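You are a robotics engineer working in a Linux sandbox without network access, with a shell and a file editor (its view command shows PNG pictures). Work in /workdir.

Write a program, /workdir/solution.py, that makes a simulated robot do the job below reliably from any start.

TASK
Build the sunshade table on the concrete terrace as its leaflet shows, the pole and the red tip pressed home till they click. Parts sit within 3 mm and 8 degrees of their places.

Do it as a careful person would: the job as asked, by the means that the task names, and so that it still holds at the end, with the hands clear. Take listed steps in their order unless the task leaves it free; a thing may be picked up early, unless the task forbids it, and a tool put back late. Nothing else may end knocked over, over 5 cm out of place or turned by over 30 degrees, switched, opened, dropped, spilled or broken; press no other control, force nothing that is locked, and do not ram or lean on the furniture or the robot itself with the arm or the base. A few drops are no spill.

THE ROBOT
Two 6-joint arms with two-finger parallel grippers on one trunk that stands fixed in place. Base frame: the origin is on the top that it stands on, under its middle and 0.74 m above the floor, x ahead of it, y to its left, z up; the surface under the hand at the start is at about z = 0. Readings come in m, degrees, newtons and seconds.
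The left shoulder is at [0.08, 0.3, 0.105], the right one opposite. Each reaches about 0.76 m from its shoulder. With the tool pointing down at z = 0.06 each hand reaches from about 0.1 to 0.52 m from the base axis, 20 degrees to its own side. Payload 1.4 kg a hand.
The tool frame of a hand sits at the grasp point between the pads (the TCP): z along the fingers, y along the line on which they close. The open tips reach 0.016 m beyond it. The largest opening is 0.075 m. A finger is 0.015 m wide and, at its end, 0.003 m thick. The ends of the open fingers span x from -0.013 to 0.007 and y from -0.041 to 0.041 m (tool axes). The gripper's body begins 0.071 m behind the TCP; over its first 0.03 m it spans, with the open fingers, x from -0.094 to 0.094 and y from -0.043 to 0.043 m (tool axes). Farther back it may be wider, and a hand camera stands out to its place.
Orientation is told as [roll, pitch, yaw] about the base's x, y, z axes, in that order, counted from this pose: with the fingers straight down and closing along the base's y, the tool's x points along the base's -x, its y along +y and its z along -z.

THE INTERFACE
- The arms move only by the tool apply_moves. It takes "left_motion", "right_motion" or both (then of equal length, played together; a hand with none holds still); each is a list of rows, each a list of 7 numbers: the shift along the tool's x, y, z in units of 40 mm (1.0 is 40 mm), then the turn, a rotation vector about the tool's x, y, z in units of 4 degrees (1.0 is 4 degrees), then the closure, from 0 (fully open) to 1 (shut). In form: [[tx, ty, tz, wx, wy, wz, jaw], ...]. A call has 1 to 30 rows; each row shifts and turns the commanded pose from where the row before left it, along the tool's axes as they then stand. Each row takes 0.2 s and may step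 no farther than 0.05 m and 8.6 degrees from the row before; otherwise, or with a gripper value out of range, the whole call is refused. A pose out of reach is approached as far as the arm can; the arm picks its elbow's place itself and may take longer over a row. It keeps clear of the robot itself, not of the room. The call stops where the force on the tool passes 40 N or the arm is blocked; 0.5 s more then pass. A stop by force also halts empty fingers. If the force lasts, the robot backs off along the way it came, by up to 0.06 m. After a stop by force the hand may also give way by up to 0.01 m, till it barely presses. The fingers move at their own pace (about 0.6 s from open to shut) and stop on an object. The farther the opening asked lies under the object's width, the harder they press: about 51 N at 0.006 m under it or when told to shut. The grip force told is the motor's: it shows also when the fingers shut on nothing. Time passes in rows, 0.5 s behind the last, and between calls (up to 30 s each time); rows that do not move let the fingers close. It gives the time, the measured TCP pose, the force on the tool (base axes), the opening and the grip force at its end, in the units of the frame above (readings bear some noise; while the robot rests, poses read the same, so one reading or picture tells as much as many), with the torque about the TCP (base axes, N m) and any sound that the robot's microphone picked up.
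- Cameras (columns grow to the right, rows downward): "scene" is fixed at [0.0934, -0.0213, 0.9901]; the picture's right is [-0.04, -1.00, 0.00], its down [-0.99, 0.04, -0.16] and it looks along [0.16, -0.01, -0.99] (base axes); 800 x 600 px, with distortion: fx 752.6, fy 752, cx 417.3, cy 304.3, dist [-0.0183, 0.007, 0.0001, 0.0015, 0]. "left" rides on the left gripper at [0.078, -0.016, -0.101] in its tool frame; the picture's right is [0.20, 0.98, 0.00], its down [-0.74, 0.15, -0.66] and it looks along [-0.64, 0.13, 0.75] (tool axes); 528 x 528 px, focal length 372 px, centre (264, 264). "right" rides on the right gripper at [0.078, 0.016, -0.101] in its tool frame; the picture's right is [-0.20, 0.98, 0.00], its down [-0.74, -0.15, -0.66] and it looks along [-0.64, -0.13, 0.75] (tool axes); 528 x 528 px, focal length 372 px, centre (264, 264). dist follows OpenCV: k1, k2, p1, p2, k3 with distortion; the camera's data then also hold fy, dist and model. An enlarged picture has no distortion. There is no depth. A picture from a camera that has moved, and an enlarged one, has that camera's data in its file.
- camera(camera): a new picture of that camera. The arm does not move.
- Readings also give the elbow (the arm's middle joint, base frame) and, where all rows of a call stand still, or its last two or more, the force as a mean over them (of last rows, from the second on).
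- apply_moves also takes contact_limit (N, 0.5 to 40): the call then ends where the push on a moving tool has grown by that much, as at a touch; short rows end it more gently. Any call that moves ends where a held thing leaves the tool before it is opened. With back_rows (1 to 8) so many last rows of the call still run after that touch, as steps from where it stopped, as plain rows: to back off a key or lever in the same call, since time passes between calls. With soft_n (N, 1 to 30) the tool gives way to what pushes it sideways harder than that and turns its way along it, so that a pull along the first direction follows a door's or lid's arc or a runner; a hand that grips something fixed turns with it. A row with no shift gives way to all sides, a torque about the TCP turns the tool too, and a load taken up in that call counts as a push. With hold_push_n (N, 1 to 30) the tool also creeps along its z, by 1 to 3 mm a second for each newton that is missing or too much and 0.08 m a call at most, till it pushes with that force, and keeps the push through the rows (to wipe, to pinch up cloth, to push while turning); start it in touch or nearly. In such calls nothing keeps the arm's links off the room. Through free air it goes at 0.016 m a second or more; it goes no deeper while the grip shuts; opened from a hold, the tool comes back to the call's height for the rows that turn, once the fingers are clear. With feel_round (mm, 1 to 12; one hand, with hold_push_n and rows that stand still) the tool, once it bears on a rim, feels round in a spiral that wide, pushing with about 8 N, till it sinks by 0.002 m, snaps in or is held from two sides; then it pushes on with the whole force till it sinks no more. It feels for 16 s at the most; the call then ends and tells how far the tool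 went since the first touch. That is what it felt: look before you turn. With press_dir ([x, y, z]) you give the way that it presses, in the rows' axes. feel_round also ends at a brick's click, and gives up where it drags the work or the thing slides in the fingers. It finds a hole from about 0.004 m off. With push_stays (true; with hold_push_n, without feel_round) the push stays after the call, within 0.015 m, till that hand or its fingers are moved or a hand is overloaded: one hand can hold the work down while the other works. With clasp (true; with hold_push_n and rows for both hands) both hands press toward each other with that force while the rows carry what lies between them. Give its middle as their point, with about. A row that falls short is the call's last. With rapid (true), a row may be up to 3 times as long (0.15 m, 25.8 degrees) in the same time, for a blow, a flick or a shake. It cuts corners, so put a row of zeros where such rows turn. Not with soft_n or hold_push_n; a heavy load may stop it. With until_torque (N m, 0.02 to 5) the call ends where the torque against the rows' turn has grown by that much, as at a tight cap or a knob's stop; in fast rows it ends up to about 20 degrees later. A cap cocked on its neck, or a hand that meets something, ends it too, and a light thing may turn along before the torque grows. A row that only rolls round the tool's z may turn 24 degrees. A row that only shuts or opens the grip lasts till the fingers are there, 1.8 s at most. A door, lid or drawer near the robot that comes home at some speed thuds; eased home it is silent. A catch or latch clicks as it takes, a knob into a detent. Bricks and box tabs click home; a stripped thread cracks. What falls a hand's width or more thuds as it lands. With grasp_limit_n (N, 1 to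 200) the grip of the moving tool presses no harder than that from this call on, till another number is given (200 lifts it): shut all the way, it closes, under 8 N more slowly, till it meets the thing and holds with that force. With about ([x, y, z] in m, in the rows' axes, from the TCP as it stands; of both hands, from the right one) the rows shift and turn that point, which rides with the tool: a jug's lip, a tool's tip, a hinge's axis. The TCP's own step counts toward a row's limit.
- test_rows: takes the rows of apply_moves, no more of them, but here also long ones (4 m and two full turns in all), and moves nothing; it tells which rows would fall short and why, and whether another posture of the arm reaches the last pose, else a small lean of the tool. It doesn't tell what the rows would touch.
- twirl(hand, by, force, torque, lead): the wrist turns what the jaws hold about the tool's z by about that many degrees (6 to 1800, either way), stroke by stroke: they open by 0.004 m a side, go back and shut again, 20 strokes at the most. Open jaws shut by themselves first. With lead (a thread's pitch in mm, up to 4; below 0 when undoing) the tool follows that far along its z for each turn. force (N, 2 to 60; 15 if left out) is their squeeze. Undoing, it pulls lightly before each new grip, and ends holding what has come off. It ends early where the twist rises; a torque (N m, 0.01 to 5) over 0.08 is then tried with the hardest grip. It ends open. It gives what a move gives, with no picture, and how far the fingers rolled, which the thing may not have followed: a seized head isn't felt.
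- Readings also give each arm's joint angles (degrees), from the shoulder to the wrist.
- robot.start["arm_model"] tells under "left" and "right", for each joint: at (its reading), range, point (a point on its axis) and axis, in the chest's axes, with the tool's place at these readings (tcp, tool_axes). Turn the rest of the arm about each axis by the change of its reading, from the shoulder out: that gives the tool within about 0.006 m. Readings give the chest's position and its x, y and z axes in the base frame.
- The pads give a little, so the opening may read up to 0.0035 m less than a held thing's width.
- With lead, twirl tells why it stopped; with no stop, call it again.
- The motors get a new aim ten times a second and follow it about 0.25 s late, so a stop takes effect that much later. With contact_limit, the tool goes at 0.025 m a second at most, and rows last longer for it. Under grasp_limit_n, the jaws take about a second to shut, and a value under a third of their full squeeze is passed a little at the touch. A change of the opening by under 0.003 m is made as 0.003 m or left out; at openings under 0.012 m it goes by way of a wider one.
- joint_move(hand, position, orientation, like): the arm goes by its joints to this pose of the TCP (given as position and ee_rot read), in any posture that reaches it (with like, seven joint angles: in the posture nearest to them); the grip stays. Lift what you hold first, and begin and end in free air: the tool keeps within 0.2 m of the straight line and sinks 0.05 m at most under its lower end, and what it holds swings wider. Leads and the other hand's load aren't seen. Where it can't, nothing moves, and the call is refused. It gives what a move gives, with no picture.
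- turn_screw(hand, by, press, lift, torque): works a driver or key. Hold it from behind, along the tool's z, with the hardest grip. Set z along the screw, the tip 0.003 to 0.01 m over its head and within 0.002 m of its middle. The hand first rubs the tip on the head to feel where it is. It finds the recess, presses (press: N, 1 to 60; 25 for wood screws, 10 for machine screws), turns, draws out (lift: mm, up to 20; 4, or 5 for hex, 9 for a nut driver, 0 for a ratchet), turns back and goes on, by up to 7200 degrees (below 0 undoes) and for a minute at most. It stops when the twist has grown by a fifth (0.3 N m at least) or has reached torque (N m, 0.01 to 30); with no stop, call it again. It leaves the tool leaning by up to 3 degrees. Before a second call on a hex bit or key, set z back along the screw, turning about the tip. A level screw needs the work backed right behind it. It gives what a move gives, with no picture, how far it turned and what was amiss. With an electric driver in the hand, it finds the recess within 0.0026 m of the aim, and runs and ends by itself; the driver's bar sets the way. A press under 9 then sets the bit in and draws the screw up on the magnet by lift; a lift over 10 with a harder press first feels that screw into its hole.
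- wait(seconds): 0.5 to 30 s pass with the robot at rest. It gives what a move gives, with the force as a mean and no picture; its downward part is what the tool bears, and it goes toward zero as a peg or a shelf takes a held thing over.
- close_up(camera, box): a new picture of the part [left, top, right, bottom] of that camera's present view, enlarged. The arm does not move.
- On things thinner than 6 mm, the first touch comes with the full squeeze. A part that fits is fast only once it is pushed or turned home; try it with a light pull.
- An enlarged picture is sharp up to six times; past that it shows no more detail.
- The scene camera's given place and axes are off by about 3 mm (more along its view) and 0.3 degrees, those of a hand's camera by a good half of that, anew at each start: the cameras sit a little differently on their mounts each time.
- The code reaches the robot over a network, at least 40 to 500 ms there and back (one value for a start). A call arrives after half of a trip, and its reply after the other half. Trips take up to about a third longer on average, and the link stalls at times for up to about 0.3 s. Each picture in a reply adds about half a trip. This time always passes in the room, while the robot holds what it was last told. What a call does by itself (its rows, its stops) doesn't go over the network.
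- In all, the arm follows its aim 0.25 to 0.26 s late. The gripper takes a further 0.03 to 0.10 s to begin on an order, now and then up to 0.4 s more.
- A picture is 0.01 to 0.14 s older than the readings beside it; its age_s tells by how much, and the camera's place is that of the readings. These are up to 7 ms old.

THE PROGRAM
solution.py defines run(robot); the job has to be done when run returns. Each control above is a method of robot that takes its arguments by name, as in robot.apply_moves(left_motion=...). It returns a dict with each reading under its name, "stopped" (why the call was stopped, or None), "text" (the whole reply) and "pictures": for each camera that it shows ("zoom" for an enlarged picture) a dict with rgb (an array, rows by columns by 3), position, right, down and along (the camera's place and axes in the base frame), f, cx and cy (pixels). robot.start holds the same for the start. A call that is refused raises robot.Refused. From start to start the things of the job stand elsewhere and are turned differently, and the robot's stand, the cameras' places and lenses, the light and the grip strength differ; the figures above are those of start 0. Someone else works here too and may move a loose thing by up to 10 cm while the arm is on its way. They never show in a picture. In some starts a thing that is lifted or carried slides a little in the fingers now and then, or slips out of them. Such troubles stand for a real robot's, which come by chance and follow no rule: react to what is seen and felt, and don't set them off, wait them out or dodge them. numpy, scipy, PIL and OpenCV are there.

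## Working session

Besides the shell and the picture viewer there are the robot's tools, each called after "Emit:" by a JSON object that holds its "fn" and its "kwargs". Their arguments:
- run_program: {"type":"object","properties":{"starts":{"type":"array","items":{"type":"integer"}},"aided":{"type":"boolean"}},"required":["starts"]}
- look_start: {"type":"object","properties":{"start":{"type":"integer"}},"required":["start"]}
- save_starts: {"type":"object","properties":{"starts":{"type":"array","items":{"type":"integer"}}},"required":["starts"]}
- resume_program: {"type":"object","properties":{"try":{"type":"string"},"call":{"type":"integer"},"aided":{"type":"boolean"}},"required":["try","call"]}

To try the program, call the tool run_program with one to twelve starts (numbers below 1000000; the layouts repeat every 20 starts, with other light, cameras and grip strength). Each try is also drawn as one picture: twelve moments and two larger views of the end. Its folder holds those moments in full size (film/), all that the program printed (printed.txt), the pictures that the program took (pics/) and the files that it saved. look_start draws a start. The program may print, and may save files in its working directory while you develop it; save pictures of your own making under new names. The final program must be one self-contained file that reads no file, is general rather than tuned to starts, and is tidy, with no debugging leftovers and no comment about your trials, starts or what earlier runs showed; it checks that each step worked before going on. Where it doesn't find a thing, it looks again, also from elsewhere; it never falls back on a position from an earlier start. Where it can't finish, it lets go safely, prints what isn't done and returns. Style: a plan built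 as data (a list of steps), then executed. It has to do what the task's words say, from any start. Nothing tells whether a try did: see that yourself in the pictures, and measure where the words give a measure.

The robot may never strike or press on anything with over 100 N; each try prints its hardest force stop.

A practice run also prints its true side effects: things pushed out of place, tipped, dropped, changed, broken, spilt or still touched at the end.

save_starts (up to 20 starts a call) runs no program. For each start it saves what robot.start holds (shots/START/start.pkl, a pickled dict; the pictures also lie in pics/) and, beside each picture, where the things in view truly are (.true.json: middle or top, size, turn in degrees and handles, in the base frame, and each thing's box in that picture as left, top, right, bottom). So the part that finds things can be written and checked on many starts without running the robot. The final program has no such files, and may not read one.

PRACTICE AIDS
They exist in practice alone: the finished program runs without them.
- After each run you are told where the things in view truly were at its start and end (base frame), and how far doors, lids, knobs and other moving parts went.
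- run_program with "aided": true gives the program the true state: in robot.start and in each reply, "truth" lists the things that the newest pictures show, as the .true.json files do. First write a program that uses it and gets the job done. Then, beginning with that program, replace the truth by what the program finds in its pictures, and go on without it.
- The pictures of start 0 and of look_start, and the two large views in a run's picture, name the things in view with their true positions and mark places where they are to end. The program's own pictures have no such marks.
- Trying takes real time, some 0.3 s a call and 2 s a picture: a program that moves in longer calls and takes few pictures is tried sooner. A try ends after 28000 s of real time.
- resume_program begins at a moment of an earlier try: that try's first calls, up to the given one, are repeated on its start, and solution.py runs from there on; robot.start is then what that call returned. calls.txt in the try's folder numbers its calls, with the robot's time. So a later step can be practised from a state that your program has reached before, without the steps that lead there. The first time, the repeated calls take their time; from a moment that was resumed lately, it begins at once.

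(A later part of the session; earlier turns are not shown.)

```bash
cd /workdir && cat src/00_head.py src/25_kit.py src/70_grasp.py
```

```text
"""Builds the toy sunshade table on its terrace, step by step as the leaflet shows.

Everything is measured in pictures: the scene camera finds the things, the hand cameras
calibrate the arms on the terrace and line each part up with its seat.  Lengths are in
metres and angles in radians unless a name says otherwise.
"""
from collections import Counter, namedtuple
from contextlib import suppress

import cv2
import numpy as np
from scipy.optimize import least_squares
from scipy.spatial.transform import Rotation

MM = 1e-3
DEG = np.pi / 180
HANDS = ('left', 'right')
EX, EY, EZ = np.eye(3)


class Trouble(Exception):
    """An attempt at a step did not work."""


# ---------------------------------------------------------------- the kit
# The terrace and what stands about it are given in the frame of the site: on the table
# under the terrace's middle, x toward the leaflet, y along the work board.

COLOURS = {  # hue and its spread in degrees, least and most saturation, least brightness
    'yellow': (46, 10, 0.56, 2, 0.14), 'white': (0, 400, -0.02, 0.3, 0.14), 'wood': (36, 12, 0.33, 0.85, 0.14),
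    'blue': (207, 25, 0.25, 2, 0.14), 'pink': (339, 17, 0.26, 0.8, 0.14), 'lavender': (305, 80, 0.008, 0.22, 0.14),
    'red': (4, 15, 0.52, 2, 0.04)}
SURFACES = ('table', 'board', 'terrace')
DECK = 24 * MM
POLE_TOP = 157 * MM
WELL = 48 * MM
POINTS = 9
BORE = 4.45
HUB = 8.95


def terrace_marks():
    lines = [segment((x, -67 * MM, DECK), (x, 67 * MM, DECK), 4 * MM, 1) for x in np.arange(-40, 41, 20) * MM]
    lines += [segment((-52 * MM, y, DECK), (52 * MM, y, DECK), 4 * MM, 1) for y in np.arange(-50, 51, 20) * MM]
    lines, rims = np.vstack(lines), []
    for y, radius in (-WELL, 13.7 * MM), (0, 5.8 * MM), (WELL, 13.7 * MM):
        lines = lines[np.hypot(lines[:, 0], lines[:, 1] - y) > radius + 3 * MM]
        rims.append(circle(radius, DECK, y))
    return rims + [lines]


def canopy(radius, notch_height, shoulder, height, colour):
    angles = np.arange(2 * POINTS) * np.pi / POINTS
    radii = np.tile([radius, 0.87 * radius], POINTS)
    star = np.c_[radii * np.cos(angles), radii * np.sin(angles), np.tile([0.7, notch_height], POINTS)]
    return Lathe([(radius, 0.5), (0.87 * radius, notch_height - 0.3), (HUB, shoulder), (HUB, height)],
                 [(HUB, shoulder), (HUB, height), (BORE, height)], [(colour, 3, height + 1)], star)


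def tube(radius, height, colour):
    rings = [(r, z) for r in (BORE, radius) for z in (0, height)]
    return Lathe([(radius, 0), (radius, height)], rings, [(colour, -1, height + 1)])


TERRACE = Box((-55, -70, 6), (55, 70, 24), marks=terrace_marks())
BOARD = Box((-110, -300, 0), (130, 300, 6), 10)
STAND = Box((35, 222, 6), (75, 262, 24))
POLE_ROOM = Lathe([(4, 0), (18, 147)])
PEG = Lathe([(3.5, 0), (3.5, 10)])
PEGS = (-50, 135, 6), (-50, 205, 6), (50, 150, 6)
BOARD_COLOUR = np.array([186, 186, 172])
TABLE = Box((-2000, -2000, -50), (2000, 2000, 0), 1000)
WALL = Box((370, -2000, 0), (500, 2000, 2000), 1000)
POOLSIDE = Box((-90, -800, 0), (200, -480, 95), 1000)
OTHER_LEAFLET = Box((130, -1200, 0), (500, -440, 280), 1000)
LEAFLET = Box((0, -210, -3), (305, 210, 0), 8)
LEAFLET_ROOM = Box((-5, -220, -15), (312, 220, 4), 1000)
LEAFLET_SLOPE = 60 * DEG
CLUTTER = Box((140, -500, 0), (700, 500, 60), 1000)
ARM_FOOT = Box((-50, -130, 0), (50, 130, 58), 1000)
BOOM = Box((-300, -55, 0), (55, 55, 1000), 1000)


# holds: (height on the part's axis, place along the fingers) in mm, best first.  squeeze: grip force in N.
# leans: the tilts in degrees at which it can rest.  period: the turn in degrees after which it looks the same.
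# two_way: both ends are alike.  holder: where the board keeps it, in mm.
Kind = namedtuple('Kind', 'name shape holds squeeze leans period two_way holder', defaults=(10, False, None))

STOOL = Kind('stool', Lathe([(10.9, 0), (12, 1.2), (12, 28.9), (14, 29), (14, 35.5), (12.5, 37)],
                   [(12, 1.2), (12, 28.9), (14, 29), (13.6, 36.3)], [('white', -1, 27), ('yellow', 29.5, 38)]),
             [(33, 7), (33, 10), (14, 7)], 20, (0, 86, 180))
POLE = Kind('bamboo pole', Lathe([(3, 0), (4, 1), (4, 146), (3, 147)], colours=[('wood', -1, 148)]),
            [(134, 5), (110, 13)], 40, (90, 0), holder=(55, 242, 10))
SHORT_SLEEVE = Kind('short blue sleeve', tube(8, 30, 'blue'), [(21, 7), (21, 11), (21, 13)], 12, (0, 90), two_way=True)
LONG_SLEEVE = Kind('long pink sleeve', tube(8, 50, 'pink'), [(40, 7), (38, 11), (38, 13)], 12, (0, 90), two_way=True)
TABLE_TOP = Kind('round table top', tube(27.8, 8, 'wood'), [(4, 10), (6, 13)], 20, (0,), two_way=True, holder=(50, 150, 11))
LARGE_CANOPY = Kind('large canopy', canopy(64, 3.4, 25.6, 42.3, 'lavender'), [(37, 9), (38, 12)], 12, (0,), 360 // POINTS)
SMALL_CANOPY = Kind('small canopy', canopy(34, 2, 13.5, 28.3, 'pink'), [(23, 9), (24, 12)], 12, (0,), 360 // POINTS)
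TIP = Kind('red tip', Lathe([(7, 0), (7, 15), (3.9, 20), (1, 21)], [(4.3, 0), (7, 0), (7, 15), (3.9, 20)], [('red', -1, 22)]),
           [(11, 12), (9, 13), (8, 15), (13, 12), (12, 14.5)], 20, (0, 90))


class Part(Thing):
    """A part of the kit; seat is its pose on the terrace once it is built in."""

    def __init__(self, kind):
        super().__init__(kind.name, kind.shape)
        self.kind, self.seat, self.clicked, self.last_foot = kind, None, False, np.zeros(3)

    def lose(self):
        self.pose, self.last_foot = None, self.pose[:3, 3]

    def ends(self, frame):
        """A pose, and the same with its ends swapped; neither if it would stand on its head."""
        swapped = frame @ shift(z=self.shape.height) @ pose(about(1, np.pi))
        return [end for end in (frame, swapped) if end[2, 2] > -0.5]

    @property
    def pivot(self):
        """The frame that it rocks about: at its foot if it stands, else at its middle."""
        return self.pose if self.pose[2, 2] > 0.7 else pose(self.pose[:3, :3], self.middle)

    @property
    def size(self):
        return norm(self.shape.high - self.shape.low)

    def lowest(self, frames=None):
        """The height of its lowest point, at its own pose or at others."""
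        return carry(self.pose if frames is None else frames, self.shape.skin)[..., 2].min(-1)

    def resting(self):
        """Its poses at rest on the level z = 0, with its middle over the origin."""
        frames = []
        for lean in self.kind.leans:
            period = (180 if self.kind.two_way else 360) if lean % 180 else self.kind.period
            turns = np.arange(0, period, 4 if self.size > 0.09 else 10) * DEG
            leaning = pose(about(1, lean * DEG)) @ shift(z=-self.shape.height / 2)
            frames += list(shift(z=-self.lowest(leaning)) @ spin(turns) @ leaning)
        return np.array(frames)

    def leeway(self, shift_mm, tilt_deg):
        """Play for a fit: shifts along the base's axes, tilts and, for a canopy, its turn."""
        return [play([self], self.pivot, 0, (tilt_deg, tilt_deg, 4 * (self.kind.period > 10))),
                play([self], pose(place=self.middle), shift_mm, 0)]

    def rockings(self, pivot, tilts, ways=8):
        """Its pose, and that pose with its axis tilted every way about a point by each of some degrees."""
        tilt, way = combine(np.array(tilts) * DEG, np.arange(ways) * 2 * np.pi / ways)
        hinge = pose(self.pose[:3, :3], pivot)
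        return np.array([self.pose, *(hinge @ spin(way) @ pose(about(1, tilt)) @ spin(-way) @ inverse(hinge) @ self.pose)])


# ---------------------------------------------------------------- the plan
# seat: y and z of the part's foot on the terrace, in mm.  mouth: the foot's height when the fit begins.
# on_pole: it goes over the pole, not into the terrace.  press: it has to be pressed till it clicks, with up to so many N.

Step = namedtuple('Step', 'name kind seat mouth on_pole press', defaults=(False, 0))

PLAN = [
    Step('stool into the left well', STOOL, (48, 10.5), 24),
    Step('stool into the right well', STOOL, (-48, 10.5), 24),
    Step('pole into the terrace', POLE, (0, 10), 24, press=39),
    Step('short sleeve onto the pole', SHORT_SLEEVE, (0, 24), 157, on_pole=True),
    Step('table top onto the pole', TABLE_TOP, (0, 54), 157, on_pole=True),
    Step('long sleeve onto the pole', LONG_SLEEVE, (0, 62), 157, on_pole=True),
    Step('large canopy onto the pole', LARGE_CANOPY, (0, 88), 133, on_pole=True),
    Step('small canopy onto the pole', SMALL_CANOPY, (0, 118), 145, on_pole=True),
    Step('red tip onto the pole', TIP, (0, 147.5), 157, on_pole=True, press=24),
]


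# ---------------------------------------------------------------- choosing grasps
# A grasp is the tool's pose in the part's frame.  A round part looks the same after a turn about its axis,
# so a grasp stands for all its turns, and the turn is chosen anew for picking up and for putting down.

TILTS = np.arange(-180, 180, 7.5) * DEG
DROPS = np.array([60, 45, 32, 22, 14, 7, 0]) * MM
HOVER = 12 * MM
PRESS_LEVER = 140 * MM
SPREADS = np.array([20, 11, 6]) * MM
CARES = 1, 0.5, 0.15
Grasps = namedtuple('Grasps', 'poses cost')
Pick = namedtuple('Pick', 'cost part arm part_pose tool spread stop', defaults=(None,) * 6)


def grasps_of(kind):
    """All grasps at which only the pads meet the part."""
    hold, tilt, turns = combine(range(len(kind.holds)), TILTS, np.arange(0, kind.period, 10) * DEG)
    height, depth = np.array(kind.holds)[hold].T * MM
    poses = shift(z=height) @ spin(turns) @ pose(about(1, np.pi - tilt)) @ shift(z=-depth)
    body, gaps = Thing('part', kind.shape, np.eye(4)), []
    for grasp in poses:
        finger = FINGER + [0, grip_width(kind.shape, grasp) / 2 + 2.5 * MM, 0, 0]
        balls = np.vstack([PALM, finger, finger * [1, -1, 1, 1]])
        gaps.append(body.gap(carry(grasp, balls[:, :3])[None], balls[:, 3], NIMBLE[-len(balls):])[0])
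    keep = np.array(gaps) > 5 * MM
    return Grasps(poses[keep], 0.8 * hold[keep] + (8 * MM / np.array(gaps)[keep]) ** 2)


def grip_width(shape, grasp):
    """A shape's width where the fingers meet it."""
    return shape.width((grasp @ PADS)[..., 2, 3].clip(2 * MM, shape.height - 2 * MM))


def leverage(arm, q):
    """The lever on the soft wrist joints of a push straight down."""
    frames = arm.frames(q)
    return norm(frames[-1][..., :2, 3] - frames[2][..., :2, 3])


class Planner:
    """Finds the hand and the grasp that bring a part from where it is to where it should be.

    whim is how much chance has a say, so that another attempt goes another way.
    care is the share of the usual margins that is kept; it is less where nothing else will do.
    """

    def __init__(self, bench):
        self.bench, self.room, self.whim, self.care = bench, bench.room, 0, 1
        self.grasps = {part: grasps_of(part.kind) for part in self.room.parts}

    def headroom(self, part, frame, tool):
        """How far a tool has to rise to have its fingers clear of a part at a pose, and the part off the pole."""
        rise = np.maximum(carry(frame, part.shape.skin)[:, 2].max() - tool[..., 2, 3] + 28 * MM, 30 * MM)
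        threaded = part.kind is not POLE and norm((frame - self.bench.terrace.pose)[:2, 3]) < 6 * MM
        return np.maximum(rise, POLE_TOP + HOVER - frame[2, 3]) if threaded else rise

    def turned(self, part, frame, grasps):
        return frame @ spin(np.arange(0, 360, part.kind.period) * DEG) @ grasps[:, None]

    def strain(self, arm, part, frame, tools, rises, spread):
        """The cost of each tool pose at each rise over a part at a pose; infinite from where it can't be reached.

        spread is how much wider than the part the fingers have to open.
        """
        cost = np.full((len(rises), *tools.shape[:2]), np.inf)
        care = self.care
        live = (care * abs(tools[..., 2, 1]) < 0.2) & (tools[..., 2, 2] < 0.35)
        widths = np.round(grip_width(part.shape, inverse(frame) @ tools), 3)
        close = [thing for thing in self.room.things() if thing.name in SURFACES or thing in self.bench.built()]
        for level, rise in enumerate(rises):
            q = arm.solve(shift(z=rise) @ tools)
            live &= arm.chain.usable(q, care) & (q[..., 2] > (12 + 20 * care) * DEG)
            for width in np.unique(widths[live]):
                these = live & (widths == width)
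                gap = self.room.gap(arm, q[these], min(width + spread, JAW), np.zeros((0, 3)), [part], close)
                live[these] = gap > care * 5 * MM
                cost[level][these] = (10 * MM / gap.clip(1 * MM)) ** 2
            awkward = (q[..., 4] / (45 * DEG)) ** 2 + (8 * DEG / arm.chain.slack(q).clip(DEG)) ** 2
            awkward += sum(20 * np.exp(-(norm((q - stop) * LEVER) / 0.07) ** 2) for stop in arm.stops)
            cost[level] = np.where(live, cost[level] + awkward, np.inf)
        return np.maximum.accumulate(cost)

    def hidden(self, part, frame, eyes):
        """For each of some eyes, whether another part hides the middle of a part at a pose."""
        middle = Thing(part.name, part.shape, frame).middle
        near = [other for other in self.room.parts if other is not part and other.pose is not None
                and 0 < other.gap(middle[None, None], 0, limit=0.15)[0] < 0.15]
        return np.any([other.hides(middle, eyes) for other in near], 0)

    def on_table(self, arm, part, frame, grasps, spread=SPREADS[0], press=False):
        """For each grasp: the cost and the tool's pose at its best turn, with the part at rest at a pose."""
        tools = self.turned(part, frame, grasps)
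        rise = self.headroom(part, frame, tools)
        short = (1 - self.care) * 2.5 * MM  # at a pinch, the fingers may come to rest on something just before the end
        cost = self.strain(arm, part, frame, tools, [rise, rise / 2, short], spread)[-1]
        live = np.isfinite(cost)
        cost[live] += 8 * self.hidden(part, frame, (shift(z=rise) @ tools @ arm.mount)[live][:, :3, 3])
        if press:
            cost += (leverage(arm, arm.solve(tools)) / (20 * MM)) ** 2
        else:
            cost += (np.arccos(np.clip(-tools[..., 2, 2], -1, 1)) / (40 * DEG)) ** 2
        return cost.min(1), tools[range(len(tools)), cost.argmin(1)]

    def on_seat(self, arm, part, step, grasps):
        """For each grasp: the cost, and the tool's pose where it lets the part go at or over its seat."""
        seat = self.bench.terrace.pose @ seat_of(step)
        tools = self.turned(part, seat, grasps)
        travel = (step.mouth - step.seat[1]) * MM
        drops = DROPS[DROPS < travel - 10 * MM] if step.on_pole and not step.press else np.zeros(1)
        rises = [self.headroom(part, seat, tools), *np.arange(travel, drops[0], -25 * MM), *drops]
        cost = self.strain(arm, part, seat, tools, rises, 12 * MM)[-len(drops):] + drops[:, None, None] / (12 * MM)
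        if step.press:
            cost += (leverage(arm, arm.solve(tools)) / (30 * MM)) ** 2
        if step.on_pole and part.shape.radius < 30 * MM:  # the hand's camera should see the pole beside the part
            cost += 4 * (unit(carry(grasps, arm.mount[None, :3, 3]))[..., 2] > 0.85)
        cost = cost.swapaxes(0, 1).reshape(len(grasps), -1)
        drop, turns = np.unravel_index(cost.argmin(1), (len(drops), tools.shape[1]))
        return cost.min(1), shift(z=drops[drop]) @ tools[range(len(tools)), turns]

    def pick(self, part, frame, afterwards, spreads=SPREADS, press=False):
        """The best way to pick a part up at a pose, given each arm's cost of what follows with each grasp."""
        grasps, best = self.grasps[part], Pick(np.inf)
        ends = part.ends(frame) if part.kind.two_way else [frame]
        for narrow, spread in enumerate(spreads):
            for end in ends if best.cost > 4 * narrow + 2 else ():
                for arm, later in afterwards.items():
                    keep = np.isfinite(later)
                    if keep.any():
                        cost, tools = self.on_table(arm, part, end, grasps.poses[keep], spread, press)
                        cost += later[keep] + grasps.cost[keep] + 4 * narrow
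                        cost += self.whim * (self.room.random.random(len(cost)) + self.room.random.random())
                        if cost.min() < best.cost:
                            best = Pick(cost.min(), part, arm, end, tools[cost.argmin()], spread)
        return best

    def free_places(self, part, near):
        """Poses on the table or the board at which the part may be left, nearest to a point first."""
        spots = np.transpose(combine(np.arange(0.2, 0.5, 0.02), np.arange(-0.36, 0.37, 0.02), 0.0))
        room = 0.5 * part.size + 8 * MM
        rim = room * about(2, np.arange(8) * np.pi / 4)[:, :, 0]
        levels = np.array([[self.bench.ground(spot + to) for to in rim] for spot in spots])
        spots[:, 2] = levels[:, 0]
        gaps = np.min([thing.gap(spots[:, None] + 5 * MM * EZ, room) for thing in self.room.things()
                       if thing is not part and thing.name not in ('table', 'board')], 0)
        order = np.argsort(norm(spots - near) - 3 * gaps.clip(0, 40 * MM))
        chosen = []
        for i in order[((np.ptp(levels, axis=1) == 0) & (gaps > 10 * MM))[order]]:
            if all(norm(spots[i] - spot) > 0.09 for spot in chosen):
                chosen.append(spots[i])
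        return pose(place=np.array(chosen).reshape(-1, 3))

    def stopovers(self, part):
        """Poses at which a part may be laid down for a while."""
        frames = part.resting()
        frames = frames[frames[:, 2, 2] < 0.5 if part.kind is POLE else frames[:, 2, 2] > -0.5][::1 + len(frames) // 14]
        frames = [frame for place in self.free_places(part, part.middle)[:4] for frame in place @ frames]
        return frames + [self.bench.held_by_board(POLE)] * (part.kind is POLE)

    def drop_off(self, arm, wanted):
        """A pose for the held part at rest, the one wanted if possible, and the lift over it at which to let go."""
        part, grasp = arm.held, inverse(arm.in_hand)[None]
        for frames in [] if wanted is None else [wanted], self.stopovers(part):
            for lift, self.care in zip(shift(z=np.array([0, 2, 5, 12, 30]) * MM), (0.4, 0.3, 0.2, 0.1, 0.1)):
                options = [self.on_table(arm, part, lift @ frame, grasp, SPREADS[1]) for frame in frames]
                cost, tools = min(options, key=lambda option: option[0][0], default=([np.inf], None))
                if np.isfinite(cost[0]):
                    return inverse(lift) @ tools[0] @ arm.in_hand, lift
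        raise Trouble('there is no room to put the %s down' % part.name)

    def release(self, arm, step):
        """The pose at or over its seat at which the held part is to be let go."""
        for self.care in 0.4, 0.05:
            cost, tools = self.on_seat(arm, arm.held, step, inverse(arm.in_hand)[None])
            if np.isfinite(cost[0]):
                return tools[0] @ arm.in_hand
        raise Trouble('the %s sits badly in the fingers' % arm.held.name)

    def plan_press(self, part):
        """The pick of a part in its seat from which a hand can push best."""
        anyhow = {arm: np.zeros(len(self.grasps[part].poses)) for arm in self.room.arms}
        for self.care in CARES:
            best = self.pick(part, part.pose, anyhow, press=True)
            if best.arm:
                return best
        raise Trouble('no hand reaches the %s from above' % part.name)

    def plan(self, parts, step):
        """The best pick of one of some parts for a step."""
        for self.care in CARES:
            best = min((self.way_for(part, step) for part in parts), key=lambda pick: pick.cost)
            if best.arm:
                return best
        for part in parts:
            part.lose()
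        raise Trouble('no grasp reaches the %s' % step.kind.name)

    def way_for(self, part, step):
        """The best pick of a part; its stop, if it has one, is a pose to lay the part down at on the way."""
        grasps = self.grasps[part].poses
        seated = {arm: self.on_seat(arm, part, step, grasps)[0] for arm in self.room.arms}
        best = self.pick(part, part.pose, seated)
        log('plan', part.name, best.arm and best.arm.hand, '%.1f' % best.cost)  #D
        for frame in self.stopovers(part) if best.cost > 12 else ():
            onward = 4 + self.pick(part, frame, seated, SPREADS[:1]).cost
            if onward < best.cost - 1:
                first = self.pick(part, part.pose, {arm: onward + self.on_table(arm, part, frame, grasps)[0]
                                                    for arm in self.room.arms})
                if first.cost < best.cost:
                    best = first._replace(stop=frame)
                    log('  via', frame[:3, 3] / MM, frame[:3, 2], first.arm.hand, '%.1f, onward %.1f' % (first.cost, onward))  #D
            if best.cost < 12:
                break
        return best


def seat_of(step):
    return shift(0, *np.array(step.seat) * MM) @ spin(-90 * DEG)
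```

```bash
cd /workdir && cat src/75_sight.py src/50_room.py; cat build.py dev/yw.py
```

```text
# ---------------------------------------------------------------- looking closely

# Ever larger slips in the fingers: step of the swing in degrees, spans of the slide in mm, and how unlikely it is.
SLIPS = (0, (4, 1, 0), 0), (1.5, (6, 1, 0), 0.1), (4, (12, 1, 9), 0.13), (9, (18, 1, 18), 0.16)


def plane_lattice(view, step, reach):
    return lattice(step, (reach, reach, 0), view.pose[:3, :3])


def swung(frame, pads, step):
    """A held part's pose, swung between the pads by up to eight steps either way."""
    return pads @ pose(about(1, np.unique(np.arange(-8, 9) * step))) @ inverse(pads) @ frame


def upright(off):
    """Whether a pose in a seat's frame stands on the seat's axis."""
    return norm(off[:2, 3]) < 2.5 * MM and norm(off[:2, 2]) < 6 * DEG


def misturn(off, kind):
    return abs(wrap(heading(off[:, 0]), kind.period * DEG)) if kind.period > 10 else 0.0


def seated(off, kind):
    return upright(off) and abs(off[2, 3]) < 2.5 * MM and misturn(off, kind) < 5.5 * DEG


class Gauge:
    """Measures parts with the hands' cameras: in the fingers, and against their seats."""

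    def __init__(self, bench, finder):
        self.bench, self.room, self.finder = bench, bench.room, finder

    def before_grip(self, arm, part):
        """Fits a part that lies under the open hand; tells whether it is still about where it was."""
        view = arm.look(part.middle, part.size + 45 * MM)
        centre = pose(place=part.middle)
        swings = np.arange(-12, 13, 3) * DEG if part.pose[2, 2] < 0.7 or part.kind.period > 10 else np.zeros(1)
        self.finder.refine(view, part, centre @ spin(swings) @ inverse(centre) @ part.pose, 10 * MM)
        if abs(part.lowest() - self.bench.ground(part.middle)) < 2.5 * MM:
            self.finder.prop_up(view, part)
        snap('before ' + part.name, [view], [part], self.room.blockers(), (part.middle, 0.5 * part.size + 0.015))  #D
        log('  relook', (part.middle - centre[:3, 3]) / MM)  #D
        return self.finder.borne_out([view], part, 0.45)

    def in_fingers(self, arm):
        """Fits the held part in its hand's picture with the least slip that explains it, and gives that view."""
        part, fits = arm.held, []
        view, blockers = arm.look(part.middle, part.size + 50 * MM), self.finder.others(part)
        pads, expected = arm.tool @ PADS, part.pose
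        before = arm.in_hand  #D
        aside = unit(np.cross(pads[:3, 1], pads[:3, 3] - view.eye))
        axes = np.c_[aside, pads[:3, 1], np.cross(aside, pads[:3, 1])]
        for swing, spans, handicap in SLIPS:
            shifts = lattice(1 * MM, np.array(spans) * MM, axes)
            part.pose = search([view], [part], swung(expected, pads, swing * DEG), shifts, blockers)[0][1]
            plays = [play([part], pads, (2, 1, 2), (1, 0.4 + swing, 1)), *part.leeway(0, 0)]
            fit([view], [part], plays, self.room.blockers())
            fits.append((self.finder.borne_out([view], part, 0.45) - handicap, part.pose))
            if fits[-1][0] > 0.72:
                break
        merit, part.pose = max(fits, key=lambda entry: entry[0])
        snap('held ' + part.name, [view], [part], self.room.blockers(), (part.middle, 0.5 * part.size + 0.015))  #D
        if merit <= 0:
            part.pose = expected
            raise Trouble('the %s is not seen in the fingers' % part.name)
        arm.hold(part)
        d = inverse(PADS) @ arm.in_hand @ inverse(before) @ PADS  #D
        log('  in hand', d[:3, 3] / MM, turn_of(d[:3, :3]) / DEG, 'width %.1f' % (arm.width / MM))  #D
        return view

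    def landmarks(self, step):
        """What a step's part is lined up with: the terrace and its stools, or the pole and what sits high on it."""
        if not step.on_pole:
            return [self.bench.terrace, *self.bench.built()]
        return [part for part in self.bench.built() if part.seat[2, 3] + part.shape.height > POLE_TOP - 50 * MM]

    def register(self, view, marks, riders=(), reach=9 * MM):
        """Shifts a view, and things that ride with its camera, till it shows landmarks in their places."""
        blockers = [thing for thing in self.room.blockers() if thing not in marks]
        if sum(len(view.outline(mark, blockers + marks)[0]) for mark in marks) < 30:
            return False
        shifts = plane_lattice(view, 0.6 * MM, reach)
        found = search([view], marks, [marks[0].pose], shifts, blockers, (reach / (20 * MM)) ** 2)[0][1]
        for item in view, *riders:
            item.pose = marks[0].pose @ inverse(found) @ item.pose
        return True

    def outlooks(self, arm, point, subjects, partner=None):
        """Postures in which the arm's camera sees things round a point from the side: angles, bearings, merits."""
        q, cameras = self.room.outlooks(arm, point, (0.18, 0.45), 20 * MM, partner)
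        rays = cameras[:, :3, 3] - point
        rise = unit(rays)[:, 2]
        merit = np.clip(1.25 - 1.3 * abs(rise - (0.2 if point[2] > 0.1 else 0.45)), 0, 1) * (1.2 - norm(rays))
        for thing in subjects:
            marks = carry(thing.pose, thing.shape.fixed_edges[:, :3] if thing.name in SURFACES else thing.shape.skin)
            marks = marks[np.argsort(norm(marks - point))[:max(100, len(marks) // 3)]]
            marks = marks[::1 + len(marks) // 25]
            blockers = [b for b in self.room.things() if b is not thing and b.gap(point[None, None], 0, limit=1) < 0.2]
            for i in np.flatnonzero(merit > 0.3):
                hidden = [b.hides(cameras[i, :3, 3], marks) for b in blockers + [self.room.other(arm).body()]]
                merit[i] *= np.sqrt(1 - np.any(hidden, 0).mean())
        return q, heading(rays), merit * (merit > 0.3)

    def line_up(self, arm, step, path):
        """Measures the held part against its seat from two sides; path is what the arm will pass through."""
        part, helper, marks = arm.held, self.room.other(arm), self.landmarks(step)
        landmark = marks[0]
        mouth = carry(self.bench.terrace.pose, np.array([[0, step.seat[0] * MM, POLE_TOP if step.on_pole else DECK]]))[0]
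        centre, span = mouth + 15 * MM * EZ, max(2 * part.shape.radius + 40 * MM, 90 * MM if step.on_pole else 130 * MM)
        own = self.in_fingers(arm)
        views, good = [own], []
        if self.register(own, marks, [part], 4.5 * MM):
            arm.trust(own)
        q, bearings, merit = self.outlooks(helper, mouth, [part, landmark], path)
        for least_sine in 0.62, 0.54, 0.46, 0.1:
            taken = [heading(view.eye - mouth) for view in good or views[:self.shows(own, landmark)]]
            if not merit.any():
                break
            sides = abs(np.sin(bearings[:, None] - (np.array(taken) if taken else bearings))) * (1 if taken else merit)
            best = np.argmax(merit * (0.05 + np.minimum(sides.max(1), 0.9)))
            self.room.travel(helper, q[best])
            merit = merit * np.where(abs(wrap(bearings - bearings[best])) < 8 * DEG, 0.5, 1)
            view = helper.look(centre, span)
            self.register(view, marks)
            if self.reconcile(arm, [*views, view], marks, pose(place=mouth)):
                views.append(view)
                helper.trust(view)
            good = [view for view in views if self.shows(view, landmark) and self.shows(view, part)]
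            ways = np.array([heading(view.eye - mouth) for view in good])
            snap('line ' + part.name, views, [part, *marks], self.room.blockers(), (centre, span / 2))  #D
            log('  line up', (part.pose[:3, 3] - mouth) / MM, 'tilt', part.pose[:2, 2] / DEG, 'drift', (carry(arm.drift, mouth[None])[0] - mouth) / MM, 'ways', ways / DEG, [[round(100 * support([v], t, self.room.blockers())[0]) for t in (part, landmark)] for v in views])  #D
            if len(good) > 1 and abs(np.sin(ways[:, None] - ways)).max() > least_sine:
                return
        raise Trouble('the %s and its seat are not seen from two sides' % part.name)

    def reconcile(self, arm, views, marks, pivot):
        """Fits hand and held part to their own view and the other hand's; tells whether the last shows the part."""
        part, own, items = arm.held, views[0], [arm.held, *views, *marks]

        def adopt(poses):
            for item, frame in zip(items, poses):
                item.pose = frame
            arm.trust(own)
            arm.hold(part)

        before = [item.pose for item in items]
        outcomes = [(0, before)]
        for frame in self.locate(arm, views[-1]):
            pads = arm.tool @ PADS
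            adopt([frame, pose(place=(frame @ inverse(part.pose) @ pads - pads)[:3, 3]) @ own.pose])
            self.register(own, [part, *marks], reach=6 * MM)
            plays = [play([part], arm.tool @ PADS, 1, 1.5), play([own, part], pivot, 3, 0.4)]
            plays += [play([view], pivot, 2, 0.3) for view in views[1:]]
            plays += [loose for mark in marks[1:] for loose in mark.leeway(0.3, 1)]
            fit(views, [part, *marks], plays, self.room.blockers())
            adopt([item.pose for item in items])
            shown = sum(self.shows(view, thing) for view in views for thing in (part, marks[0]))
            outcomes.append((shown * self.shows(views[-1], part), [item.pose for item in items]))
            adopt(before)
        log('  outcomes', [(merit, poses[0][:2, 2] / DEG) for merit, poses in outcomes[1:]])  #D
        shown, poses = max(outcomes, key=lambda outcome: outcome[0])
        adopt(poses)
        return shown > 0

    def locate(self, arm, view):
        """Where the other hand's view has the held part: swung between the pads if that fits better, and not swung."""
        part = arm.held
        step = 1.5 * MM / part.size
        found = search([view], [part], swung(part.pose, arm.tool @ PADS, step), plane_lattice(view, 0.6 * MM, 10 * MM),
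                       self.finder.others(part))
        scores, frames = map(np.array, zip(*found))
        steps = norm(frames[:, :3, 2] - part.pose[:3, 2]) / step
        return frames[list(dict.fromkeys([np.argmax(scores - 0.003 * steps), np.argmin(steps)]))]

    def shows(self, view, thing):
        edges, _, seen = support([view], thing, self.room.blockers())
        return bool(edges > 0.5 and edges * seen > 11)

    def measure(self, arm, part, step, rises):
        """Fits a part near its present pose in one picture; gives its pose in its seat's frame, or None."""
        low = carry(part.pose, np.array([[0, 0, min(part.shape.height / 2, 30 * MM)]]))[0]
        view = arm.look(low, max(2 * part.shape.radius + 40 * MM, 130 * MM))
        marks = [self.bench.terrace, *self.bench.built()]
        self.register(view, self.landmarks(step) if low[2] > 0.09 else marks)
        swings = np.arange(-20, 20, 2.5) * DEG if part.kind.period > 10 else np.zeros(1)
        aside = unit(np.cross(view.eye - low, EZ))
        shifts = lattice(0.6 * MM, (4 * MM, 0, rises), np.c_[aside, np.cross(EZ, aside), EZ])
        fits = []
        for tilts, handicap in ((), 0), ((4, 8, 12), 0.1):
            frames = part.rockings(part.pose[:3, 3], tilts) if tilts else part.pose @ spin(swings)
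            part.pose = search([view], [part], frames, shifts, self.finder.others(part))[0][1]
            plays = [*part.leeway((0.7, 0.7, 3), 1.5), play([view], pose(place=low), 1.5, 0.3)]
            fit([view], [part, *marks], plays, self.room.blockers())
            fits.append((self.finder.borne_out([view], part, 0.55) - handicap, part.pose))
            if fits[-1][0] > 0.7:
                break
        merit, part.pose = max(fits, key=lambda entry: entry[0])
        snap('measure ' + part.name, [view], [part, *marks], self.room.blockers(), (low, 0.065))  #D
        off = inverse(self.bench.terrace.pose @ seat_of(step)) @ part.pose
        log('  measured', off[:3, 3] / MM, 'tilt', off[:2, 2] / DEG, 'turn %.1f' % (wrap(heading(off[:, 0]), part.kind.period * DEG) / DEG))  #D
        return off if merit > 0 else None

    def check_entry(self, arm, step):
        """Makes sure that the held part has entered its seat: by the other hand's camera, or else by its own."""
        part = arm.held
        off = self.measure(self.room.other(arm), part, step, 10 * MM)
        part.pose = arm.tool @ arm.in_hand
        if off is None:
            self.in_fingers(arm)
            off = inverse(self.bench.terrace.pose @ seat_of(step)) @ part.pose
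            log('  by own camera', off[:3, 3] / MM)  #D
        if off[2, 3] > (step.mouth - step.seat[1] - 2) * MM or norm(off[:2, 3]) > 2.5 * MM:
            raise Trouble('the %s has not found its way in' % part.name)

    def turned_canopies(self):
        """The canopies on the pole that the scene camera shows turned out of their places, from below."""
        turned = []
        for step, part in zip(PLAN, self.bench.built()):
            if part.kind.period > 10:
                view, expected = self.bench.look(part.middle, part.size), part.pose
                self.finder.refine(view, part, expected @ spin(np.arange(-20, 20, 2) * DEG), 4 * MM)
                off = inverse(self.bench.terrace.pose @ seat_of(step)) @ part.pose
                snap('review ' + part.name, [view], [part], self.room.blockers())  #D
                log('  review', part.name, off[:3, 3] / MM, 'turn %.1f' % (misturn(off, part.kind) / DEG))  #D
                if self.finder.borne_out([view], part, 0.6) and misturn(off, part.kind) > 6.5 * DEG:
                    turned.append(part)
                else:
                    part.pose = expected
        return turned

    def inspect(self, part, step):
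        """Looks at a part that was let go at its seat, from up to three sides; gives what measure gives."""
        guess, point = part.pose, carry(part.pose, np.array([[0, 0, min(part.shape.height / 2, 30 * MM)]]))[0]
        sides = [(merit, arm, q, bearing) for arm in self.room.arms
                 for q, bearing, merit in zip(*self.outlooks(arm, point, [part]))]
        for _ in range(3):
            sides = [side for side in sides if side[0] and self.room.gap(side[1], side[2][None])[0] > 18 * MM]
            if sides:
                _, arm, q, bearing = max(sides, key=lambda side: side[0] - 0.3 * norm((side[2] - side[1].q) * LEVER))
                self.room.travel(arm, q)
                off = self.measure(arm, part, step, 15 * MM)
                if off is not None:
                    return off
                part.pose, sides = guess, [side for side in sides if abs(wrap(side[3] - bearing)) > 25 * DEG]
        return None

# ---------------------------------------------------------------- planning

LEVER = np.array([0.4, 0.4, 0.35, 0.28, 0.2, 0.1])
SIGHT = unit(np.array([0, -0.38, 1]))


class Room:
    """What the arms have to keep clear of, and ways through it."""

    def __init__(self, arms):
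        self.arms, self.fixed, self.parts, self.bounds, self.haunts = arms, [], [], [], {}
        self.random = np.random.default_rng(0)

    def things(self):
        return self.fixed + [part for part in self.parts if part.pose is not None]

    def obstacles(self):
        """The things, the bounds, and the room that a part which isn't located may take up."""
        return self.things() + self.bounds + [haunt for part, haunt in self.haunts.items() if part.pose is None]

    def blockers(self):
        return self.things() + [arm.body() for arm in self.arms]

    def other(self, arm):
        return self.arms[1 - self.arms.index(arm)]

    def gap(self, arm, q, width=None, load=None, skip=(), close=(), partner=None):
        """The arm's clearance at each of the joint angles q: from things, itself and the other arm.

        close are things that the fingers may all but touch.
        partner is a list of joint angles that the other arm may have; left out, it stays as it is.
        """
        centres, radii = arm.balls(q, arm.width if width is None else width, arm.load() if load is None else load)
        low, high = centres.min((0, 1)), centres.max((0, 1))
        reach = ((low + high)[None, None] / 2, norm(high - low) / 2 + 80 * MM)
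        nimble = np.r_[NIMBLE, np.ones(len(radii) - len(NIMBLE))]
        gaps = [thing.gap(centres, radii, nimble if thing in close else 1) for thing in self.obstacles()
                if thing is not arm.held and thing not in skip and thing.gap(*reach)[0] < 10 * MM]
        coarse = np.flatnonzero((radii > 12 * MM) | (np.arange(len(radii)) % 6 == 0))
        centres, radii = centres[:, coarse], radii[coarse]
        other = self.other(arm)
        for angles in [other.q] if partner is None else partner:
            body = other.body(angles)
            keep = (body.radii > 12 * MM) | (np.arange(len(body.radii)) % 6 == 0)
            gaps.append(apart(centres, radii, body.centres[keep], body.radii[keep]) - 15 * MM)
        upper, hand = len(LINKS[0]), sum(map(len, LINKS))
        for near in (centres[:, :upper], radii[:upper] + 6 * MM), (arm.column[:, :3], arm.column[:, 3] + 30 * MM):
            gaps.append(3 * apart(centres[:, hand:], radii[hand:], *near))
        return np.min([*gaps, arm.chain.outreach(q) - 45 * MM], 0)

    def route(self, arm, goal, margin):
        """A list of joint angles that leads the arm to the goal, by two trees that grow together."""
        ends = np.array([arm.q, goal])
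        spare = self.gap(arm, ends) - 3 * MM

        def free(a, b):
            q = np.linspace(a, b, 2 + int(norm((b - a) * LEVER) / (10 * MM)))
            need = np.minimum(margin, (spare + 0.15 * norm((q[:, None] - ends) * LEVER)).min(1))
            return q, np.logical_and.accumulate(self.gap(arm, q) >= need)

        def grow(tree, target):
            near = min(tree, key=lambda way: norm((way[-1] - target) * LEVER))
            q, clear = free(near[-1], target)
            if clear.sum() > 2 or clear.all():
                tree.append(near + [target if clear.all() else q[clear][-2]])
            return clear.all()

        trees = [[ends[0]]], [[ends[1]]]
        low, high = arm.chain.low + 8 * DEG, arm.chain.high - 8 * DEG
        joined = grow(trees[0], goal)
        for count in range(500):
            if joined:
                break
            spread = min(0.05 + 0.004 * count, 0.3) / LEVER
            target = ends[0] + self.random.random() * (goal - ends[0]) + self.random.normal(0, spread)
            grow(trees[count % 2], np.clip(target, low, high))
            joined = grow(trees[1 - count % 2], trees[count % 2][-1][-1])
        if not joined:
            raise Trouble('no free way for the %s arm' % arm.hand)
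        way = trees[0][-1] + trees[1][-1][-2::-1]
        for _ in range(25 if len(way) > 2 else 0):
            i, j = np.sort(self.random.choice(len(way) - 1, 2, replace=False))
            a, b = (way[k] + self.random.random() * (way[k + 1] - way[k]) for k in (i, j))
            if free(a, b)[1].all():
                way = way[:i + 1] + [a, b] + way[j + 1:]
        return way

    def travel(self, arm, goal, margin=18 * MM):
        if abs(goal - arm.q).max() > 1.5 * DEG:
            arm.follow(self.route(arm, goal, margin))

    def outlooks(self, arm, point, distances, margin, partner=None):
        """Free joint angles from which the hand's camera sees a point past the fingers, and its poses."""
        yaw, pitch, side, roll = self.random.uniform((-90, 85, -55, -110), (90, 205, 55, 110), (30000, 4)).T * DEG
        axes = about(2, heading(point - arm.chain.foot) + yaw) @ about(1, pitch) @ about(0, side) @ about(2, roll)
        axes = axes @ arm.mount[:3, :3]
        cameras = pose(axes, point - self.random.uniform(*distances, (len(axes), 1)) * (axes @ SIGHT))
        q = arm.solve(cameras @ inverse(arm.mount))
        keep = np.flatnonzero(arm.chain.usable(q) & (cameras[:, 2, 3] > point[2] + 10 * MM))
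        if len(keep):
            cells = np.rint(4 * unit(cameras[keep, :3, 3] - point) + 4).astype(int) @ [81, 9, 1]
            keep = keep[np.argsort(np.bincount(cells)[cells] * self.random.random(len(keep)))[:700]]
            keep = keep[self.gap(arm, q[keep], partner=partner) > margin]
        return q[keep], cameras[keep]


def apart(centres, radii, others, other_radii):
    """The least clearance of each set of balls from other balls."""
    squares = ((centres ** 2).sum(-1)[..., None] + (others ** 2).sum(-1)[..., None, :]
               - 2 * centres @ np.swapaxes(others, -1, -2))
    return (np.sqrt(np.maximum(squares, 0)) - radii[:, None] - other_radii).min((-2, -1))

import glob,sys,re
mode=sys.argv[1] if len(sys.argv)>1 else 'dev'
extra=sys.argv[2:]
files=sorted(glob.glob('/workdir/src/*.py'))
src=''.join(open(f).read() for f in files)
if mode=='final':
    src=''.join(l for l in src.splitlines(True) if not l.rstrip().endswith('#D')).rstrip()+'\n'
else:
    src+=''.join(open(f).read() for f in extra)+open('/workdir/dev/hooks.py').read()
open('/workdir/solution.py' if mode!='lib' else '/workdir/dev/lib.py','w').write(src)
compile(src,'solution','exec');print(mode,len(src.splitlines()),'lines')
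import sys;sys.path.insert(0,'dev')
from replay import *
import numpy as np
rp=Replay(sys.argv[1]);a,b=map(int,sys.argv[3:5])
for i,(n,k,r) in list(enumerate(rp.calls))[a:b]:
    for t in r.get('truth') or []:
        if t['name']==sys.argv[2]:
            h='left' if 'left_motion' in k else 'right'
            if n=='apply_moves': print(i+1,'rows',len(k[h+'_motion']),'jaw %.2f'%k[h+'_motion'][-1][-1],t['centre'],t['yaw'],t['tilt'],r[h+'_position'],r[h+'_ee_rot'],r[h+'_grip_width'],r[h+'_wrist_force'])
```

```bash
cd /workdir && cat dev/replay.py && ls runs | tail -40 && ls runs/025* | head -30 && cat dev/hooks.py
```

```text
"""replay.py RUN [extra.py]: runs the present source on a recorded try; goes on with ideal moves after its end"""
import sys,pickle,subprocess,os,cv2,numpy as np
def load(run):
    f=open(run+'/rec.pkl','rb');st=pickle.load(f);calls=[]
    if isinstance(st,tuple): return st
    try:
        while 1: calls.append(pickle.load(f))
    except EOFError: return st,calls
def decode(r):
    r=dict(r);r['pictures']={c:dict(p,rgb=cv2.imdecode(p['rgb'],1)) for c,p in r['pictures'].items()};return r
class End(BaseException): pass
class Replay:
    class Refused(Exception): pass
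    def __init__(s,run,stop=None): s.start,s.calls=load(run);s.i=0;s.stop=stop or len(s.calls)
    def __getattr__(s,name):
        def call(**k):
            if s.i>=s.stop: raise End('end of record')
            n,kk,r=s.calls[s.i]
            if n!=name or set(k)!=set(kk): raise End('diverged at %d: %s %s for %s %s'%(s.i,name,list(k),n,list(kk)))
            s.i+=1;return decode(r)
        return call
if __name__=='__main__':
    subprocess.run(['python3','/workdir/build.py','lib']+sys.argv[2:]);sys.path.insert(0,'/workdir/dev')
    import lib
    lib.DEV['out']='/workdir/view'
    rec=lib.Recorder(Replay(sys.argv[1]))
    try: lib.plain_run(rec)
    except End as e: print(e)
022_start15
022_start17
022_start18
022_start3
022_start6
023_start20
023_start22
023_start23
023_start24
023_start26
023_start27
023_start28
023_start29
023_start30
023_start31
023_start32
023_start33
024_start21
024_start25
024_start30
024_start31
024_start33
024_start34
024_start35
024_start36
024_start37
024_start38
024_start39
025_start40
025_start42
025_start43
025_start44
025_start46
025_start47
025_start48
025_start49
025_start50
025_start52
025_start55
025_start57
runs/025_start40:
calls.txt
film
film.png
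log.txt
pics
printed.txt
rec.pkl
snap
solution.py
trace.txt

runs/025_start42:
calls.txt
film
film.png
log.txt
pics
printed.txt
rec.pkl
snap
solution.py
trace.txt

runs/025_start43:
calls.txt
film
film.png
log.txt
pics

# ---------------------------------------------------------------- development hooks
import pickle, time, os, traceback
np.set_printoptions(precision=1, suppress=True, linewidth=220)
DEV = dict(calls=[], snaps=0, t0=time.time(), out='.')
def log(*a):
    with open(DEV['out'] + '/log.txt', 'a') as f: print('[%d %.0fs]' % (len(DEV['calls']), time.process_time()), *a, file=f)
    if DEV['out'] != '.': print('[%d]' % len(DEV['calls']), *a)
def overlay(v, things, blockers, crop=None, size=420):
    o = np.zeros(2); w, h = v.size; k = 1
    if crop is not None:
        c = v.pixels(crop[0]); r = crop[1] * v.focal / norm(crop[0] - v.eye); k = size / (2 * r); o = c - r; w = h = size
    im = cv2.warpAffine(v.rgb[..., ::-1].copy(), np.array([[k, 0, -o[0] * k], [0, k, -o[1] * k]]), (int(w), int(h)), flags=cv2.INTER_CUBIC)
    for i, t in enumerate(things):
        for u in (v.pixels(v.outline(t, blockers)[0]) - o) * k:
            cv2.circle(im, tuple(int(x) for x in np.round(u * 16)), 8, ((0, 255, 0), (255, 255, 0), (255, 0, 255))[min(i, 2)], -1, cv2.LINE_AA, 4)
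    return im
def snap(tag, views, things, blockers, crop=None):
    ims = [overlay(v, things, blockers, crop) for v in views]; h = max(i.shape[0] for i in ims)
    os.makedirs(DEV['out'] + '/snap', exist_ok=True)
    cv2.imwrite('%s/snap/%04d_%s.jpg' % (DEV['out'], len(DEV['calls']), tag.replace(' ', '_')), np.hstack([np.pad(i, ((0, h - i.shape[0]), (0, 0), (0, 0))) for i in ims]), [1, 92])
class Recorder:
    def __init__(s, robot):
        s.robot, s.start, s.Refused = robot, robot.start, robot.Refused
    def __getattr__(s, name):
        def call(**k):
            r = getattr(s.robot, name)(**k)
            keep = dict(r)
            keep['pictures'] = {c: dict(p, rgb=cv2.imencode('.png', np.asarray(p['rgb']))[1]) for c, p in r.get('pictures', {}).items()}
            if DEV['out'] == '.':
                with open('rec.pkl', 'ab') as f: pickle.dump((name, k, keep), f)
            DEV['calls'].append((name, k, dict(keep, pictures={})))
            for t in r.get('truth') or []:
                if t['name'] in ('concrete terrace',): DEV['ter'] = t
            return r
        return call
plain_run = run
def run(robot):
    rec = Recorder(robot); pickle.dump(robot.start, open('rec.pkl', 'wb')); cv2.setNumThreads(1)
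    try: plain_run(rec)
    except Exception: print(traceback.format_exc()[-900:]); log(traceback.format_exc())
TRACE = []
def trace(*a):
    with open(DEV['out'] + '/trace.txt', 'a') as f: print('[%d]' % len(DEV['calls']), *a, file=f)
def heard(reply):
    extra = [l for l in reply['text'].splitlines() if not l.startswith(('t:', 'left_', 'right_', 'chest', 'stops so far')) and 'joints allow' not in l]
    if extra or reply['stopped']: log('TEXT', extra, reply['stopped'])
TRUE_NAMES = {'stool': 'toy stool', 'short blue sleeve': 'short paper sleeve', 'long pink sleeve': 'long paper sleeve', 'red tip': 'sunshade tip'}
def compare(bench, part):
    if part.pose is None: return log('  MISSING', part.name)
    rel = carry(inverse(bench.terrace.pose), part.middle[None])[0] / MM
    tr = DEV['calls'][-1][2].get('truth') if DEV['calls'] else None
    DEV['ter'] = ([t for t in tr or [] if t['name'] == 'concrete terrace'] or [DEV.get('ter')])[0]
    c = [t for t in tr or [] if t['name'] == TRUE_NAMES.get(part.name, part.name)]
    msg = ''
    if c and DEV['ter']:
        off = np.r_[bench.terrace.pose[:2, 3] - DEV['ter']['centre'][:2], 0]
        t = min(c, key=lambda t: norm(t['centre'] + off - part.middle)); msg = 'err %s true tilt %s' % ((part.middle - t['centre'] - off) / MM, t['tilt'])
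    log('  at', part.name, rel, 'tilt %.1f' % (np.arccos(np.clip(part.pose[2, 2], -1, 1)) / DEG), msg)
def true_seat(part):
    c = [t for t in DEV['calls'][-1][2].get('truth') or [] if t['name'] == TRUE_NAMES.get(part.name, part.name)]
    if c and DEV.get('ter'):
        t = min(c, key=lambda t: norm(t['centre'] - part.middle))
        log('  TRUE', part.name, (np.array(t['centre']) - np.r_[DEV['ter']['centre'][:2], 0]) / MM, {k: t[k] for k in t if k in ('tilt', 'turn', 'yaw')}, 'terrace', np.array(DEV['ter']['centre']) / MM, {k: DEV['ter'][k] for k in DEV['ter'] if k in ('tilt', 'turn', 'yaw')})
```

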